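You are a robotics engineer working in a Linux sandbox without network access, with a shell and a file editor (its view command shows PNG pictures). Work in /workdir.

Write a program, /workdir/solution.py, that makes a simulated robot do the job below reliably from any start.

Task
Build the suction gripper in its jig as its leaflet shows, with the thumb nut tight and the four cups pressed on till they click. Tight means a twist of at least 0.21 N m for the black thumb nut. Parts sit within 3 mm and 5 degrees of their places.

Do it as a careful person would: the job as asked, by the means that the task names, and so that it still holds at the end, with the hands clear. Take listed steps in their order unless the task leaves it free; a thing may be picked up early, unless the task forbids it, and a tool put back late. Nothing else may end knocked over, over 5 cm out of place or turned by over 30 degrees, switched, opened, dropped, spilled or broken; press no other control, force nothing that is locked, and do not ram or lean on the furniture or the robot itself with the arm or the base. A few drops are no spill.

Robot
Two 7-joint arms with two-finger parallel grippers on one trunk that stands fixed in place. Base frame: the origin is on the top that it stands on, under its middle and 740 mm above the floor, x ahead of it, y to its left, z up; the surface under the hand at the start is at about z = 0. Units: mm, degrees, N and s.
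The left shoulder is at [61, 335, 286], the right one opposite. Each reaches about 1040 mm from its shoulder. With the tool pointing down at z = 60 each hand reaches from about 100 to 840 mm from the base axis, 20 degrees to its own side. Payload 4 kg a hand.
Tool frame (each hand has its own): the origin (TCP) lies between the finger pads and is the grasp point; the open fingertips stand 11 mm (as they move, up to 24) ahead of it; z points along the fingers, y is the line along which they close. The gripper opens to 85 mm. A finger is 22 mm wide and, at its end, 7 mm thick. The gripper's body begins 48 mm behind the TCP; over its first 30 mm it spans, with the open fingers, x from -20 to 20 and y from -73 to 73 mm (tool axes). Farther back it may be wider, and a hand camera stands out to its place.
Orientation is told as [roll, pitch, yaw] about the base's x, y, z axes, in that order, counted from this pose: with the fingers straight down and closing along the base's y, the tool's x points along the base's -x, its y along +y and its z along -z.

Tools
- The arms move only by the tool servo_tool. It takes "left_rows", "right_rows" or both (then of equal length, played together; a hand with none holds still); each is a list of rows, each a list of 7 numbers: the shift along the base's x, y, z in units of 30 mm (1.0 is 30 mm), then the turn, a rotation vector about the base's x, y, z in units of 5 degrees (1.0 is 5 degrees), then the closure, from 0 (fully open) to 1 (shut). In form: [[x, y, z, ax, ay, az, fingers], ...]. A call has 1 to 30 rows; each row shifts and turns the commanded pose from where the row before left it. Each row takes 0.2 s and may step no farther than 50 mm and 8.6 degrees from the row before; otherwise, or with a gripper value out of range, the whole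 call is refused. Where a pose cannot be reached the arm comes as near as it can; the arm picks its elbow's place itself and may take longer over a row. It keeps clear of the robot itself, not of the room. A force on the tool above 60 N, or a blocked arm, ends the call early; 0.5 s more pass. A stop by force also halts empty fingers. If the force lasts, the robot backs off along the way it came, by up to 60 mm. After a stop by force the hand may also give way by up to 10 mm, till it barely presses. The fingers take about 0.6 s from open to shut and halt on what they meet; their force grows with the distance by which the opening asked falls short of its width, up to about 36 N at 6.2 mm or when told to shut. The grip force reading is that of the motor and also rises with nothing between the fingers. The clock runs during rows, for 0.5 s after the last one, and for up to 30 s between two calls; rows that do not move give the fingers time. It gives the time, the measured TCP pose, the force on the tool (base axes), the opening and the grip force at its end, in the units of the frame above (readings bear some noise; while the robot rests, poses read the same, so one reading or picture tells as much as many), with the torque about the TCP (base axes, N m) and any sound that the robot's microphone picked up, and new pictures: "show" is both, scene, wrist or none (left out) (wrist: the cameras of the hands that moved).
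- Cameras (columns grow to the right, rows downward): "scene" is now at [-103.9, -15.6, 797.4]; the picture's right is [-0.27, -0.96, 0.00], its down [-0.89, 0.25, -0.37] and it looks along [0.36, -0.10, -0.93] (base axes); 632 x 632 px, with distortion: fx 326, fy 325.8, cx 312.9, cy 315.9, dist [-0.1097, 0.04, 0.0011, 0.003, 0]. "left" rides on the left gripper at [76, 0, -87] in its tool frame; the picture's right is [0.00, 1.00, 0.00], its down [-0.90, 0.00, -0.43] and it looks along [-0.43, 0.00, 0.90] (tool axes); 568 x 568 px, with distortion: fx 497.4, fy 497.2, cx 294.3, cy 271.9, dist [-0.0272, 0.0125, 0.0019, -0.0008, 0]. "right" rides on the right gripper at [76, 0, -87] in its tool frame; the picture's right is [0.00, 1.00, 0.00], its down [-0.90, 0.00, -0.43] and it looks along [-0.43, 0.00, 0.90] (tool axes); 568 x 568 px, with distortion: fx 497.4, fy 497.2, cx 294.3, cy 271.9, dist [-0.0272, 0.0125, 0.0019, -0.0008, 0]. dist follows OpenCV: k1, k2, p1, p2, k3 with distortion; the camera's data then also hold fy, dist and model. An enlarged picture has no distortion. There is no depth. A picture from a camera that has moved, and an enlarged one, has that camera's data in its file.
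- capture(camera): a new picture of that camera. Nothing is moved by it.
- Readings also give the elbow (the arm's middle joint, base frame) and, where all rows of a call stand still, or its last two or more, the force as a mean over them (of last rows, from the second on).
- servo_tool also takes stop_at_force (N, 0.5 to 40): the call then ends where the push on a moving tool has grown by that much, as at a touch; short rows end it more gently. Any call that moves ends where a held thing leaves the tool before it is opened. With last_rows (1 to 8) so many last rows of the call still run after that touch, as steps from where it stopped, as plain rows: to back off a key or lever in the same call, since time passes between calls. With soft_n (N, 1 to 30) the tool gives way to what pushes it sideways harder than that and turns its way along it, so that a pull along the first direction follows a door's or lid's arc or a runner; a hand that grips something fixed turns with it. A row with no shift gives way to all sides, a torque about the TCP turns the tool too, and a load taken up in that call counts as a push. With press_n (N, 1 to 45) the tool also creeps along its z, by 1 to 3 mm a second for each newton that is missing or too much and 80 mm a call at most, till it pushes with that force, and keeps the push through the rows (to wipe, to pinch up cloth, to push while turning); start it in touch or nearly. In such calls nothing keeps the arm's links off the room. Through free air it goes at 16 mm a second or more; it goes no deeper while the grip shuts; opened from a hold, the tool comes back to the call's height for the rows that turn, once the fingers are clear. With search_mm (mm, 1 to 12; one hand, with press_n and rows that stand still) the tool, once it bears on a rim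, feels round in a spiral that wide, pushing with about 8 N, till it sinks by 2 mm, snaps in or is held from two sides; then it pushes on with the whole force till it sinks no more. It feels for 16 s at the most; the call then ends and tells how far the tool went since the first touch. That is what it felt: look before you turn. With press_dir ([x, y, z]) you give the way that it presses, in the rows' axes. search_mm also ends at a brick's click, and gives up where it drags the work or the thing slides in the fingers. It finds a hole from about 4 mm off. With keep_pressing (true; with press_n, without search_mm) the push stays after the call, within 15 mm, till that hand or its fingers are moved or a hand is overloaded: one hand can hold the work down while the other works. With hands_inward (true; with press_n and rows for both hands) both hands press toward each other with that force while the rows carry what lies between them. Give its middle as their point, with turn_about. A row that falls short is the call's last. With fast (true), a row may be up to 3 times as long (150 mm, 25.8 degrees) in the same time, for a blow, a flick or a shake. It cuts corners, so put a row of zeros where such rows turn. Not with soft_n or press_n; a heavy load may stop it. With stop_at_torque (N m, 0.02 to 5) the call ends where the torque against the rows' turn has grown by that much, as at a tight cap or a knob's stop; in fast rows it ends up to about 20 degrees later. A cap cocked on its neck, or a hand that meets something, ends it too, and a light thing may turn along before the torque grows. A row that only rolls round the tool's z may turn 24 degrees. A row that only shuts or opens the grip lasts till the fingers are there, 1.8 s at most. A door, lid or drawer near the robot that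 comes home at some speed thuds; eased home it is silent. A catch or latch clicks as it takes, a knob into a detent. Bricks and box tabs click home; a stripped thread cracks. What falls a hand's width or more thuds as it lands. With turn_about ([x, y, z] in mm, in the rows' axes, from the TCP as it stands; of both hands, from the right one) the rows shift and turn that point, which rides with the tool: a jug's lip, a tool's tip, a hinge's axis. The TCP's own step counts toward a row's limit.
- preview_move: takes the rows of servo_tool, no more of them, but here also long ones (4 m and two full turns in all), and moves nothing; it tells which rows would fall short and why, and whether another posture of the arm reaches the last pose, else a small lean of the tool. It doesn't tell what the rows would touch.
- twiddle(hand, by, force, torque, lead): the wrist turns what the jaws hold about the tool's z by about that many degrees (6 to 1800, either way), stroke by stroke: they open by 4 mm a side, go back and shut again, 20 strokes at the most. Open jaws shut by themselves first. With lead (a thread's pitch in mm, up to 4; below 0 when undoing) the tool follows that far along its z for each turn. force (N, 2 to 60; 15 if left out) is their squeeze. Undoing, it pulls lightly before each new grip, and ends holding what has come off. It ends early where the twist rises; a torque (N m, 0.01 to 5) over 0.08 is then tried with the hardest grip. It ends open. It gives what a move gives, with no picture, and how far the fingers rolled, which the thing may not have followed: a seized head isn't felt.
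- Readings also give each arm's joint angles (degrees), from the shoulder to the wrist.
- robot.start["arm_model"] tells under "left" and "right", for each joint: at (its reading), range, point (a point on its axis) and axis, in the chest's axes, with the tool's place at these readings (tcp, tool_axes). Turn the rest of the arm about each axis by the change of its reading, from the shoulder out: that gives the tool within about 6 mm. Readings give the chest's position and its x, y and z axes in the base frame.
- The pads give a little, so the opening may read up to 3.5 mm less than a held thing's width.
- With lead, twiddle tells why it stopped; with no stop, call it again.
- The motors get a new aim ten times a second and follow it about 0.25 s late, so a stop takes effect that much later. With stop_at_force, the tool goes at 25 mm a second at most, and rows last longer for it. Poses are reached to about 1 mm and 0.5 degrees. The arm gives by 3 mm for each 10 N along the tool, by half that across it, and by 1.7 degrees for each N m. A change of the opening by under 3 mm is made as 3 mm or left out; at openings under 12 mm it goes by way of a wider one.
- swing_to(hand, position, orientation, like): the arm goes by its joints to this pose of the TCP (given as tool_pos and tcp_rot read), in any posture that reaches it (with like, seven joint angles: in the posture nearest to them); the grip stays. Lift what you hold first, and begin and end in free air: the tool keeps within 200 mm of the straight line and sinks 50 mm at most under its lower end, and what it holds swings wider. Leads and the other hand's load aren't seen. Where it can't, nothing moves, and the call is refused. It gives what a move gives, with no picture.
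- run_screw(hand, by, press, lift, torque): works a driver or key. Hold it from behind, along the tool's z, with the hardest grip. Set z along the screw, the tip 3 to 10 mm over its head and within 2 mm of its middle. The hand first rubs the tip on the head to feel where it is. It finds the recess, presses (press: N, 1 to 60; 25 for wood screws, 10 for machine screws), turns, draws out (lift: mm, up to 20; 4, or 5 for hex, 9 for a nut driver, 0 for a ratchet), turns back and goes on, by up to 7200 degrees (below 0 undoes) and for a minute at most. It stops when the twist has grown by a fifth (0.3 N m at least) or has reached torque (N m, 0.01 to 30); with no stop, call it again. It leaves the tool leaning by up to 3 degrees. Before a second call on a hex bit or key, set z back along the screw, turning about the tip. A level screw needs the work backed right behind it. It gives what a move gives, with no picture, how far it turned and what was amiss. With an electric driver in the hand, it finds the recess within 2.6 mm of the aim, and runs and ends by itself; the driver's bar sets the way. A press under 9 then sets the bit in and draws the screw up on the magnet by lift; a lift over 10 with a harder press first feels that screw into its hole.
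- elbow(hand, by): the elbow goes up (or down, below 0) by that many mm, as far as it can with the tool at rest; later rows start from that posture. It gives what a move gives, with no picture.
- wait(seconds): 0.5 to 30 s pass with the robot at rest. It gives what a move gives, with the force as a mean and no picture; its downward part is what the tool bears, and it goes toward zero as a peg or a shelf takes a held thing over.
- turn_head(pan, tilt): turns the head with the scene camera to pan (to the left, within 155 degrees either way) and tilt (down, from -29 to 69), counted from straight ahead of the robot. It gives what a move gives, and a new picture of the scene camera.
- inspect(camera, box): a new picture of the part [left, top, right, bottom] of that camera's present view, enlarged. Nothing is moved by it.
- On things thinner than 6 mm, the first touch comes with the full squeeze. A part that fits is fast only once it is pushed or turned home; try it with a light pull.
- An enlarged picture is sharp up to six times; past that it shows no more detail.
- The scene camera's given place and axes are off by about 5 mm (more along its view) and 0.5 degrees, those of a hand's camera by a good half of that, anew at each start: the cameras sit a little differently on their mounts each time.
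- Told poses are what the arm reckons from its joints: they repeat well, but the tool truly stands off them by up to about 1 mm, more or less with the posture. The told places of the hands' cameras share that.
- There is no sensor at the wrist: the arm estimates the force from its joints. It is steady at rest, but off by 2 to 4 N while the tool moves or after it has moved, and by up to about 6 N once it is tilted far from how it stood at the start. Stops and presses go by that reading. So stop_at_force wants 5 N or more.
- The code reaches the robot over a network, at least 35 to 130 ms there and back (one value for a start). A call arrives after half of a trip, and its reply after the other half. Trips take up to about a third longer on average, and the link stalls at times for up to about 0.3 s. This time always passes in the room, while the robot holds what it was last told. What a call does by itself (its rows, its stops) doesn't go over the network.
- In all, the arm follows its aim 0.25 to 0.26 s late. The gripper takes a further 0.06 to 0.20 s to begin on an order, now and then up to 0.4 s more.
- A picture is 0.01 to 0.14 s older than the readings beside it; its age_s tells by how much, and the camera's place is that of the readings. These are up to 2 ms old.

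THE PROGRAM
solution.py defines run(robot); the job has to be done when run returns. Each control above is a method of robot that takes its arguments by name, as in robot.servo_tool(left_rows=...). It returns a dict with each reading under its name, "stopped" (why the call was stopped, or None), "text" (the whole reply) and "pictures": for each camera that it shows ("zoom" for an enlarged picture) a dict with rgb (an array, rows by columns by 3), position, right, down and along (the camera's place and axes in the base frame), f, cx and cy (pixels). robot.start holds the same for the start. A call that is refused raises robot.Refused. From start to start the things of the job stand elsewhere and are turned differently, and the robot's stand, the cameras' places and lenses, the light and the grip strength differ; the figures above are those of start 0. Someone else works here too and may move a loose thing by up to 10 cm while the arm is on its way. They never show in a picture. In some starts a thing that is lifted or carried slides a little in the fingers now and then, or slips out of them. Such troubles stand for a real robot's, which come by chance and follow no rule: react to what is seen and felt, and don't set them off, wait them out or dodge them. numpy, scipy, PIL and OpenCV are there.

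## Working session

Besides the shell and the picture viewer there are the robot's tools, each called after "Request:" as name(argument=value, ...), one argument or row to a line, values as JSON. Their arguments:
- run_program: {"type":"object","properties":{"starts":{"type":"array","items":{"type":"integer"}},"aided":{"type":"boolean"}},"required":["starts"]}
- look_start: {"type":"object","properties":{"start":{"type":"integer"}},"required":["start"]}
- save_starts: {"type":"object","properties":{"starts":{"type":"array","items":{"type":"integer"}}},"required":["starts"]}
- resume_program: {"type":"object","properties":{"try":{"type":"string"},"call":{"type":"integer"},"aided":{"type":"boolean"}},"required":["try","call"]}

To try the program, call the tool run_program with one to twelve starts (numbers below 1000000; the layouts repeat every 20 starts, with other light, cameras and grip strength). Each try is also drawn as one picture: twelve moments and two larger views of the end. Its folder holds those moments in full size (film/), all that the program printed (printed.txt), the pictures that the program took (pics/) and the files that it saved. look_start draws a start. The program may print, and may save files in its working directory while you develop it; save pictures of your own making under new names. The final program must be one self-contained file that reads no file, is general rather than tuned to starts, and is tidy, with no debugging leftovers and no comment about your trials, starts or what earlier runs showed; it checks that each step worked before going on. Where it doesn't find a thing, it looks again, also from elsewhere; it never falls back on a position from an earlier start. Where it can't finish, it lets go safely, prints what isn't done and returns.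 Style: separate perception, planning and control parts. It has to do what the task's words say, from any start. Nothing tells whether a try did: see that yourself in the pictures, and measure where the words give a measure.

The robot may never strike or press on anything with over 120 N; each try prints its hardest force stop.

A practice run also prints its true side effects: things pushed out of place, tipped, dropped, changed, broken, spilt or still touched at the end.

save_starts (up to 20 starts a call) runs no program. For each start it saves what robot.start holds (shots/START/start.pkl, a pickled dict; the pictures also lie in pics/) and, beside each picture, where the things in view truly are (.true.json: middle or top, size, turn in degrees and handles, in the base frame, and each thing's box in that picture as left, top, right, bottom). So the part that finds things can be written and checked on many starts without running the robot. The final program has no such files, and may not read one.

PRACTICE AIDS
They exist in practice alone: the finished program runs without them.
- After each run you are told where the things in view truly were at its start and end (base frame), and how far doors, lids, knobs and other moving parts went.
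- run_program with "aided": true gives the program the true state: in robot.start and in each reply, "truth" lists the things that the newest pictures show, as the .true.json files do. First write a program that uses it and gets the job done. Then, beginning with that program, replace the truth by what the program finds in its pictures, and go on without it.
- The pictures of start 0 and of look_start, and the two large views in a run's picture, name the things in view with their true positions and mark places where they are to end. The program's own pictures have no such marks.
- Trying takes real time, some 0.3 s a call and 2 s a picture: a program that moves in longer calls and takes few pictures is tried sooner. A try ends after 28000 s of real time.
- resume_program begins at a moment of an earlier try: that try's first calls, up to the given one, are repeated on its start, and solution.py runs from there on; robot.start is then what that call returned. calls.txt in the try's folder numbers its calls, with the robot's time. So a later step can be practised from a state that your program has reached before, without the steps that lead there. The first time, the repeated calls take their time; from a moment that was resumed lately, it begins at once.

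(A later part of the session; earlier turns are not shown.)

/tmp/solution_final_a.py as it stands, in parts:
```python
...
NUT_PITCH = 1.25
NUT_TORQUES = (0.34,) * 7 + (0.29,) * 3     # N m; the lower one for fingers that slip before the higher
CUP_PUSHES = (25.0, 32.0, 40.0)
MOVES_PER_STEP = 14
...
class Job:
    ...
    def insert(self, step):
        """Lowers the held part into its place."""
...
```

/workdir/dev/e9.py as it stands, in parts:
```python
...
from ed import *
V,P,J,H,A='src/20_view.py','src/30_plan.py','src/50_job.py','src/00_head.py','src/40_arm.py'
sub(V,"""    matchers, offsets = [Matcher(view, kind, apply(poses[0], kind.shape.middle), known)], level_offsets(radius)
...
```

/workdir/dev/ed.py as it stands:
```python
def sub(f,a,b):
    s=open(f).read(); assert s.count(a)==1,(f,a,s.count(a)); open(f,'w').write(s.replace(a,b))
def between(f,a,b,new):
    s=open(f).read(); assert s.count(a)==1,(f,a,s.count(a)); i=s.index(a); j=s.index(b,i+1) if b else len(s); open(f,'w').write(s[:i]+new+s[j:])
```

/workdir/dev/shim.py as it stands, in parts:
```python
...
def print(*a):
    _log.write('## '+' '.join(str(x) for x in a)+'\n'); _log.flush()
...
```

Request:
resume_program(
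  try="041_start48",
  call=248,
  aided=true,
)

```text
start 48: the program ran to its end; ended at 776 s after 34 calls; force stops 0; side effects: none; picture: runs/042_start48/film.png
truly, at the start (base frame, mm): gripper hub middle [388.0, -182.0, 31.0], turned 0.0 degrees; brass cup holder middle [240.0, -197.0, 23.0], turned -53.0 degrees; brass cup holder middle [293.0, -259.0, 23.0], turned 153.0 degrees; brass cup holder middle [172.0, -35.0, 23.0], turned -76.0 degrees; brass cup holder middle [226.0, -248.0, 23.0], turned 115.0 degrees; long blue arm middle [323.0, 175.0, 7.0], turned -134.0 degrees; short black arm middle [183.0, 124.0, 7.0], turned -65.0 degrees; clamp disc middle [442.0, -35.0, 5.0], turned 16.0 degrees; black thumb nut middle [463.0, -294.0, 7.0], turned 102.0 degrees; red suction cup middle [259.0, -342.0, 15.0], turned -116.0 degrees; red suction cup middle [329.0, 73.0, 15.0], turned 117.0 degrees; red suction cup middle [157.0, -145.0, 15.0], turned 92.0 degrees; red suction cup middle [57.0, -191.0, 15.0], turned -64.0 degrees; gripper leaflet middle [584.0, -50.0, 133.0], turned -90.0 degrees; orange lens middle [345.0, -520.0, 26.0], turned 180.0 degrees; red light insert middle [395.0, -610.0, 16.0], turned 180.0 degrees
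truly, at the end (base frame, mm): gripper hub middle [270.0, -50.0, 41.0], turned 89.0 degrees; brass cup holder middle [220.0, -50.0, 33.0], turned -8.0 degrees; brass cup holder middle [320.0, -50.0, 33.0], turned -163.0 degrees; brass cup holder middle [270.0, 16.0, 33.0], turned -92.0 degrees; brass cup holder middle [270.0, -116.0, 33.0], turned 115.0 degrees; long blue arm middle [270.0, -50.0, 39.0], turned -90.0 degrees; short black arm middle [270.0, -50.0, 39.0], turned 179.0 degrees; clamp disc middle [269.0, -50.0, 50.0], turned 30.0 degrees; black thumb nut middle [270.0, -50.0, 62.0], turned 131.0 degrees; red suction cup middle [259.0, -342.0, 15.0], turned -116.0 degrees; red suction cup middle [329.0, 73.0, 15.0], turned 117.0 degrees; red suction cup middle [157.0, -145.0, 15.0], turned 92.0 degrees; red suction cup middle [57.0, -191.0, 15.0], turned -64.0 degrees; gripper leaflet middle [584.0, -50.0, 133.0], turned -90.0 degrees
right nut before [(None, [270.0, -50.0, 62.0])]
grip 25.6 nut [(None, [270.0, -50.0, 62.0])]
-0.4 0.04 | -0.9 0.03 | -1.2 0.05 | -1.7 0.19 | -2.4 0.19 | -2.6 0.15 | -3.3 0.14 | -3.6 0.16 | -4.4 0.13 | -4.6 0.1 | -5.3 0.17 | -5.6 0.21 | -6.3 0.15 | -6.6 0.21 | nut after [(None, [270.0, -50.0, 62.0])]
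```

Request:
resume_program(
  try="041_start56",
  call=280,
  aided=true,
)

```text
start 56: the program ran to its end; ended at 838 s after 34 calls; force stops 0; side effects: none; picture: runs/043_start56/film.png
truly, at the start (base frame, mm): gripper hub middle [390.0, 116.0, 31.0], turned -19.0 degrees; brass cup holder middle [462.0, -172.0, 23.0], turned 62.0 degrees; brass cup holder middle [314.0, -222.0, 23.0], turned 17.0 degrees; brass cup holder middle [255.0, -185.0, 23.0], turned -23.0 degrees; brass cup holder middle [421.0, 6.0, 23.0], turned -169.0 degrees; long blue arm middle [125.0, -7.0, 7.0], turned -41.0 degrees; short black arm middle [117.0, 178.0, 7.0], turned 133.0 degrees; clamp disc middle [310.0, 146.0, 5.0], turned 156.0 degrees; black thumb nut middle [315.0, -289.0, 7.0], turned -96.0 degrees; red suction cup middle [438.0, -75.0, 15.0], turned -84.0 degrees; red suction cup middle [359.0, -358.0, 15.0], turned 41.0 degrees; red suction cup middle [405.0, -212.0, 15.0], turned 9.0 degrees; red suction cup middle [146.0, -288.0, 15.0], turned -38.0 degrees; black top cover middle [405.0, -420.0, 9.0], turned 180.0 degrees; orange lens middle [395.0, -520.0, 26.0], turned 180.0 degrees; green light insert middle [305.0, -440.0, 16.0], turned 180.0 degrees
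truly, at the end (base frame, mm): gripper hub middle [320.0, -50.0, 41.0], turned 89.0 degrees; brass cup holder middle [370.0, -50.0, 33.0], turned 77.0 degrees; brass cup holder middle [320.0, -116.0, 33.0], turned 17.0 degrees; brass cup holder middle [320.0, 16.0, 33.0], turned -9.0 degrees; brass cup holder middle [270.0, -50.0, 33.0], turned -179.0 degrees; long blue arm middle [320.0, -50.0, 39.0], turned -91.0 degrees; short black arm middle [320.0, -50.0, 39.0], turned -1.0 degrees; clamp disc middle [320.0, -50.0, 50.0], turned 140.0 degrees; black thumb nut middle [320.0, -50.0, 62.0], turned -112.0 degrees; red suction cup middle [438.0, -75.0, 15.0], turned -84.0 degrees; red suction cup middle [359.0, -358.0, 15.0], turned 41.0 degrees; red suction cup middle [405.0, -212.0, 15.0], turned 9.0 degrees; red suction cup middle [146.0, -288.0, 15.0], turned -38.0 degrees; gripper leaflet middle [628.0, -85.0, 133.0], turned -91.0 degrees; orange lens middle [395.0, -520.0, 26.0], turned 180.0 degrees; black terminal base middle [285.0, -530.0, 21.0], turned 180.0 degrees
left nut before [(None, [320.0, -50.0, 62.0])]
grip 27.5 nut [(None, [320.0, -50.0, 62.0])]
-0.5 0.0 | -0.9 -0.04 | -1.3 0.03 | -1.7 0.21 | -2.0 0.32 | -2.7 0.27 | -3.0 0.35 | -3.7 0.32 | -4.0 0.3 | -4.7 0.33 | -5.0 0.37 | -5.7 0.37 | -5.9 0.41 | -6.6 0.29 | nut after [(None, [320.0, -50.0, 62.0])]
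```

```bash
cd /workdir && cat > dev/probe.py <<'E'
import numpy as np
def run(robot):
    s=robot.start
    h=min(('left','right'),key=lambda h:s[h+'_tool_pos'][2])
    def go(rows,**k): return robot.servo_tool(**{h+'_rows':rows},**k)
    def nut():
        r=robot.inspect(camera=h,box=[0,0,568,568])
        return [{k:v for k,v in t.items() if 'turn' in k or 'yaw' in k} for t in r.get('truth',[]) if 'thumb nut' in t['name'] or 'hub' in t['name']]
    def series(n,step,c):
        T=[]
        for i in range(n):
            go([[0,0,0,0,0,step/5,c]]+[[0,0,0,0,0,0,c]]*2); r=robot.wait(seconds=.5); T.append(r[h+'_torque'][2])
        return np.array(T)
    c=1-41/85
    series(1,15/2,c); series(1,15/2,c)
    b=series(24,-.5,c); print(h,'open',b.mean().round(3),b.std().round(3),b.round(2).tolist(),nut())
    r=go([[0,0,0,0,0,0,1]]*5); print('grip',r[h+'_grip_force'])
    for k in range(4):
        T=series(8,-.5,1)-b.mean(); print(T.round(2).tolist(),T.mean().round(2),nut())
    go([[0,0,0,0,0,0,c]]*4)
    b=series(12,-.5,c); print(h,'open',b.mean().round(3),b.std().round(3),nut())
E
cp dev/probe.py solution.py
```

```text
(no output)
```

Request:
resume_program(
  try="041_start48",
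  call=248,
  aided=true,
)

```text
start 48: the program ran to its end; ended at 910 s after 148 calls; force stops 0; side effects: none; picture: runs/044_start48/film.png
truly, at the start (base frame, mm): gripper hub middle [388.0, -182.0, 31.0], turned 0.0 degrees; brass cup holder middle [240.0, -197.0, 23.0], turned -53.0 degrees; brass cup holder middle [293.0, -259.0, 23.0], turned 153.0 degrees; brass cup holder middle [172.0, -35.0, 23.0], turned -76.0 degrees; brass cup holder middle [226.0, -248.0, 23.0], turned 115.0 degrees; long blue arm middle [323.0, 175.0, 7.0], turned -134.0 degrees; short black arm middle [183.0, 124.0, 7.0], turned -65.0 degrees; clamp disc middle [442.0, -35.0, 5.0], turned 16.0 degrees; black thumb nut middle [463.0, -294.0, 7.0], turned 102.0 degrees; red suction cup middle [259.0, -342.0, 15.0], turned -116.0 degrees; red suction cup middle [329.0, 73.0, 15.0], turned 117.0 degrees; red suction cup middle [157.0, -145.0, 15.0], turned 92.0 degrees; red suction cup middle [57.0, -191.0, 15.0], turned -64.0 degrees; gripper leaflet middle [584.0, -50.0, 133.0], turned -90.0 degrees; orange lens middle [345.0, -520.0, 26.0], turned 180.0 degrees; red light insert middle [395.0, -610.0, 16.0], turned 180.0 degrees
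truly, at the end (base frame, mm): gripper hub middle [270.0, -50.0, 41.0], turned 89.0 degrees; brass cup holder middle [220.0, -50.0, 33.0], turned -8.0 degrees; brass cup holder middle [320.0, -50.0, 33.0], turned -163.0 degrees; brass cup holder middle [270.0, 16.0, 33.0], turned -92.0 degrees; brass cup holder middle [270.0, -116.0, 33.0], turned 115.0 degrees; long blue arm middle [270.0, -50.0, 39.0], turned -90.0 degrees; short black arm middle [270.0, -49.0, 39.0], turned 179.0 degrees; clamp disc middle [269.0, -49.0, 50.0], turned 30.0 degrees; black thumb nut middle [270.0, -50.0, 62.0], turned 127.0 degrees; red suction cup middle [259.0, -342.0, 15.0], turned -116.0 degrees; red suction cup middle [329.0, 73.0, 15.0], turned 117.0 degrees; red suction cup middle [157.0, -145.0, 15.0], turned 92.0 degrees; red suction cup middle [57.0, -191.0, 15.0], turned -64.0 degrees; gripper leaflet middle [584.0, -50.0, 133.0], turned -90.0 degrees
right open 0.05 0.043 [-0.02, 0.0, 0.03, 0.02, 0.05, 0.03, 0.03, 0.05, 0.05, 0.0, 0.07, 0.03, 0.06, 0.09, 0.01, -0.01, 0.01, 0.06, 0.08, 0.13, 0.1, 0.09, 0.15, 0.09] [{'yaw': 91.0}, {'yaw': 136.0}]
grip 25.8
[0.0, 0.05, 0.09, 0.18, 0.19, 0.13, 0.17, 0.15] 0.12 [{'yaw': 89.0}, {'yaw': 133.0}]
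[0.18, 0.12, 0.17, 0.18, 0.17, 0.15, 0.17, 0.15] 0.16 [{'yaw': 89.0}, {'yaw': 130.0}]
[0.11, 0.19, 0.14, 0.19, 0.19, 0.18, 0.2, 0.16] 0.17 [{'yaw': 89.0}, {'yaw': 129.0}]
[0.14, 0.16, 0.14, 0.18, 0.18, 0.18, 0.17, 0.15] 0.16 [{'yaw': 89.0}, {'yaw': 127.0}]
right open 0.044 0.038 [{'yaw': 89.0}, {'yaw': 127.0}]
```

```bash
cd /workdir && cat > dev/probe.py <<'E'
import numpy as np
def run(robot):
    s=robot.start
    h=min(('left','right'),key=lambda h:s[h+'_tool_pos'][2])
    def go(rows,**k): return robot.servo_tool(**{h+'_rows':rows},**k)
    def nut():
        r=robot.inspect(camera=h,box=[0,0,568,568])
        y=[t['yaw'] for t in r.get('truth',[]) if 'thumb nut' in t['name'] or 'hub' in t['name']]
        return y[-1]-y[0]+90 if len(y)==2 else y
    c=1-41/85
    def turn(a,c,n=1,still=0):
        r=go([[0,0,0,0,0,a/5/n,c]]*n+[[0,0,0,0,0,0,c]]*still); return r[h+'_torque'][2]
    print(h,'nut',nut(),'open',np.mean([turn(a,c) for a in (-2,)*8]).round(3),np.mean([turn(a,c) for a in (2,)*8]).round(3))
    r=go([[0,0,0,0,0,0,1]]*5); print('grip',r[h+'_grip_force'],'nut',nut())
    print('undo',[(np.mean([turn(2.5,1) for _ in range(4)]).round(2).item(),nut()) for k in range(10)])
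    print('do',[(np.mean([turn(-2.5,1) for _ in range(4)]).round(2).item(),nut()) for k in range(13)])
    go([[0,0,0,0,0,0,c]]*4)
    print('open',np.mean([turn(a,c) for a in (-2,)*8]).round(3),nut())
E
cp dev/probe.py solution.py
```

```text
(no output)
```

Request:
resume_program(
  try="041_start48",
  call=248,
  aided=true,
)

```text
start 48: the program ran to its end; ended at 843 s after 144 calls; force stops 0; side effects: none; picture: runs/045_start48/film.png
truly, at the start (base frame, mm): gripper hub middle [388.0, -182.0, 31.0], turned 0.0 degrees; brass cup holder middle [240.0, -197.0, 23.0], turned -53.0 degrees; brass cup holder middle [293.0, -259.0, 23.0], turned 153.0 degrees; brass cup holder middle [172.0, -35.0, 23.0], turned -76.0 degrees; brass cup holder middle [226.0, -248.0, 23.0], turned 115.0 degrees; long blue arm middle [323.0, 175.0, 7.0], turned -134.0 degrees; short black arm middle [183.0, 124.0, 7.0], turned -65.0 degrees; clamp disc middle [442.0, -35.0, 5.0], turned 16.0 degrees; black thumb nut middle [463.0, -294.0, 7.0], turned 102.0 degrees; red suction cup middle [259.0, -342.0, 15.0], turned -116.0 degrees; red suction cup middle [329.0, 73.0, 15.0], turned 117.0 degrees; red suction cup middle [157.0, -145.0, 15.0], turned 92.0 degrees; red suction cup middle [57.0, -191.0, 15.0], turned -64.0 degrees; gripper leaflet middle [584.0, -50.0, 133.0], turned -90.0 degrees; orange lens middle [345.0, -520.0, 26.0], turned 180.0 degrees; red light insert middle [395.0, -610.0, 16.0], turned 180.0 degrees
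truly, at the end (base frame, mm): gripper hub middle [270.0, -50.0, 41.0], turned 89.0 degrees; brass cup holder middle [220.0, -50.0, 33.0], turned -8.0 degrees; brass cup holder middle [320.0, -50.0, 33.0], turned -163.0 degrees; brass cup holder middle [270.0, 16.0, 33.0], turned -93.0 degrees; brass cup holder middle [270.0, -116.0, 33.0], turned 116.0 degrees; long blue arm middle [270.0, -50.0, 39.0], turned -91.0 degrees; short black arm middle [270.0, -50.0, 39.0], turned 180.0 degrees; clamp disc middle [269.0, -50.0, 50.0], turned 30.0 degrees; black thumb nut middle [270.0, -50.0, 62.0], turned 134.0 degrees; red suction cup middle [329.0, 73.0, 15.0], turned 117.0 degrees; red suction cup middle [57.0, -191.0, 15.0], turned -64.0 degrees; gripper leaflet middle [584.0, -50.0, 133.0], turned -90.0 degrees; black top cover middle [355.0, -420.0, 9.0], turned 180.0 degrees
right nut 135.0 open 0.074 0.059
grip 25.9 nut 136.0
undo [(0.0, 135.0), (-0.14, 143.0), (-0.06, 154.0), (-0.05, 165.0), (0.18, 175.0), (0.14, -175.0), (0.12, -165.0), (0.13, -155.0), (-0.01, -145.0), (0.12, -135.0)]
do [(0.2, -145.0), (0.21, -155.0), (0.13, -165.0), (0.04, -175.0), (0.2, 175.0), (0.16, 166.0), (0.06, 157.0), (0.23, 149.0), (0.32, 141.0), (0.32, 136.0), (0.23, 136.0), (0.0, 136.0), (0.29, 135.0)]
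open -0.021 135.0
```

```bash
cd /workdir && grep -h twiddle runs/041_start{49,50,51,52,53,54,55,57,58,59}/calls.txt | awk 'NR%4==0' | tr '\n' ';'; echo; for r in runs/{026,029,033,038}*; do echo -n "${r#runs/} "; grep -E ' w(2[5-8]\.[0-9]) g[0-9]+' $r/log.txt | grep -oE ' [lr] .* g[0-9]+' | sed -E 's/^ ([lr]).* g([0-9]+)/\1\2/' | sort | uniq -c | sort -rn | head -1 | tr '\n' ' '; grep twiddle $r/log.txt | grep -oE 'rolled: [0-9]+' | cut -c9- | tr '\n' ' '; echo; done
```

```text
210 539.2 s twiddle;258 713.4 s twiddle;294 727.2 s twiddle;349 850.0 s twiddle;209 558.4 s twiddle;320 769.2 s twiddle;280 721.0 s twiddle;289 761.4 s twiddle;269 671.0 s twiddle;265 676.0 s twiddle;
026_start20 920 900 322 2 
026_start21 930 900 322 3 
026_start22 950 900 322 2 
026_start23 930 900 361 2 
026_start34 990 900 296 2 
026_start35 960 900 318 2 
029_start24       9 l29 960 900 321 23 23 2 
029_start25       5 r31 930 900 322 2 
029_start26       5 r29 940 900 321 2 
029_start27       6 l24 940 900 322 28 27 27 11 
029_start28       5 r32 1030 900 244 2 
029_start29       6 l25 940 900 361 2 
029_start30       7 r42 930 900 328 2 
029_start31       6 r41 
029_start32       5 l28 920 900 361 3 
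029_start33       5 r29 940 900 322 2 
033_start36       5 l28 940 900 343 2 
033_start37       5 r27 940 900 322 27 27 11 
033_start38       6 r38 920 900 331 2 
033_start39       4 r43 910 900 331 2 
033_start40       5 l28 920 900 322 2 
033_start41      26 r24 930 900 322 27 27 55 55 2 
033_start42       3 r27 940 900 328 11 
033_start43       6 l27 930 900 361 2 
033_start44       7 l36 940 900 322 3 
033_start45      12 l35 
033_start46       6 l40 820 900 450 2 
033_start47       4 r39 930 720 502 3 
038_start36       6 l28 940 900 333 2 
038_start42       5 r27 940 900 322 12 
038_start45       4 r35 940 710 502 2 
```

```bash
cd /workdir && cat > dev/probe.py <<'E'
import numpy as np
def run(robot):
    s=robot.start
    h=min(('left','right'),key=lambda h:s[h+'_tool_pos'][2])
    def go(rows,**k): return robot.servo_tool(**{h+'_rows':rows},**k)
    def nut():
        r=robot.inspect(camera=h,box=[0,0,568,568])
        y=[t['yaw'] for t in r.get('truth',[]) if 'thumb nut' in t['name'] or 'hub' in t['name']]
        return y[-1]-y[0]+90 if len(y)==2 else y
    c=1-41/85
    def trial(T,cl):
        r0=go([[0,0,0,0,0,0,cl]]*4)
        r=go([[0,0,0,0,0,-.3,cl]]*4,stop_at_torque=T)
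        r1=go([[0,0,0,0,0,0,c]]*3)
        return ('STOP' if r['stopped'] else 'no',round(r0[h+'_tcp_rot'][2]-r[h+'_tcp_rot'][2],1),round(r[h+'_torque'][2]-r1[h+'_torque'][2],2))
    print(h,'nut',nut())
    for T in (.21,.25,.29,.33,.37):
        print(T,[trial(T,1) for _ in range(4)],'nut',nut())
    for T in (.08,.12,.21):
        print('open',T,[trial(T,c)[0] for _ in range(4)])
E
cp dev/probe.py solution.py
```

```text
(no output)
```

Request:
resume_program(
  try="041_start48",
  call=248,
  aided=true,
)

```text
start 48: the program ran to its end; ended at 882 s after 102 calls; force stops 0; side effects: none; picture: runs/046_start48/film.png
truly, at the start (base frame, mm): gripper hub middle [388.0, -182.0, 31.0], turned 0.0 degrees; brass cup holder middle [240.0, -197.0, 23.0], turned -53.0 degrees; brass cup holder middle [293.0, -259.0, 23.0], turned 153.0 degrees; brass cup holder middle [172.0, -35.0, 23.0], turned -76.0 degrees; brass cup holder middle [226.0, -248.0, 23.0], turned 115.0 degrees; long blue arm middle [323.0, 175.0, 7.0], turned -134.0 degrees; short black arm middle [183.0, 124.0, 7.0], turned -65.0 degrees; clamp disc middle [442.0, -35.0, 5.0], turned 16.0 degrees; black thumb nut middle [463.0, -294.0, 7.0], turned 102.0 degrees; red suction cup middle [259.0, -342.0, 15.0], turned -116.0 degrees; red suction cup middle [329.0, 73.0, 15.0], turned 117.0 degrees; red suction cup middle [157.0, -145.0, 15.0], turned 92.0 degrees; red suction cup middle [57.0, -191.0, 15.0], turned -64.0 degrees; gripper leaflet middle [584.0, -50.0, 133.0], turned -90.0 degrees; orange lens middle [345.0, -520.0, 26.0], turned 180.0 degrees; red light insert middle [395.0, -610.0, 16.0], turned 180.0 degrees
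truly, at the end (base frame, mm): gripper hub middle [270.0, -50.0, 41.0], turned 89.0 degrees; brass cup holder middle [220.0, -50.0, 33.0], turned -8.0 degrees; brass cup holder middle [320.0, -50.0, 33.0], turned -163.0 degrees; brass cup holder middle [270.0, 16.0, 33.0], turned -92.0 degrees; brass cup holder middle [270.0, -116.0, 33.0], turned 115.0 degrees; long blue arm middle [270.0, -50.0, 39.0], turned -90.0 degrees; short black arm middle [270.0, -49.0, 39.0], turned 179.0 degrees; clamp disc middle [269.0, -49.0, 50.0], turned 30.0 degrees; black thumb nut middle [270.0, -50.0, 62.0], turned 132.0 degrees; red suction cup middle [259.0, -342.0, 15.0], turned -116.0 degrees; gripper leaflet middle [584.0, -50.0, 133.0], turned -90.0 degrees; black top cover middle [355.0, -420.0, 9.0], turned 180.0 degrees; green light insert middle [255.0, -440.0, 16.0], turned 180.0 degrees
right nut 135.0
0.21 [('STOP', 1.5, -0.03), ('STOP', 1.4, -0.05), ('STOP', 1.5, -0.04), ('STOP', 2.1, -0.02)] nut 135.0
0.25 [('no', 5.4, 0.21), ('no', 5.5, 0.15), ('STOP', 3.0, -0.04), ('STOP', 2.5, -0.01)] nut 135.0
0.29 [('STOP', 0.8, -0.01), ('STOP', 0.9, -0.03), ('STOP', 1.3, -0.06), ('STOP', 0.7, 0.01)] nut 135.0
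0.33 [('STOP', 0.8, -0.01), ('STOP', 0.9, -0.06), ('STOP', 1.4, -0.06), ('STOP', 2.9, -0.02)] nut 134.0
0.37 [('no', 5.5, 0.22), ('no', 5.6, 0.21), ('no', 5.7, 0.05), ('no', 5.4, 0.4)] nut 133.0
open 0.08 ['STOP', 'no', 'no', 'no']
open 0.12 ['no', 'no', 'no', 'no']
open 0.21 ['no', 'no', 'no', 'no']
```

```bash
cd /workdir && python3 - <<'E'
import sys; sys.path.insert(0,'dev')
from ed import *
sub('src/50_job.py',"NUT_TORQUES = (0.34,) * 7 + (0.29,) * 3     # N m; the lower one for fingers that slip before the higher\n",
"NUT_TORQUES = (0.34,) * 7 + (0.29,) * 3 + (0.26,) * 2   # N m; the lower ones are for fingers that slip\n")
E
./build.sh final && cp solution.py /tmp/solution_final_b.py && md5sum solution.py && diff /tmp/solution_final_a.py solution.py
```

```text
2218 solution.py
adaca13af39c737e5d18bb4cd5d1fc42  solution.py
1796c1796
< NUT_TORQUES = (0.34,) * 7 + (0.29,) * 3     # N m; the lower one for fingers that slip before the higher
---
> NUT_TORQUES = (0.34,) * 7 + (0.29,) * 3 + (0.26,) * 2   # N m; the lower ones are for fingers that slip
```

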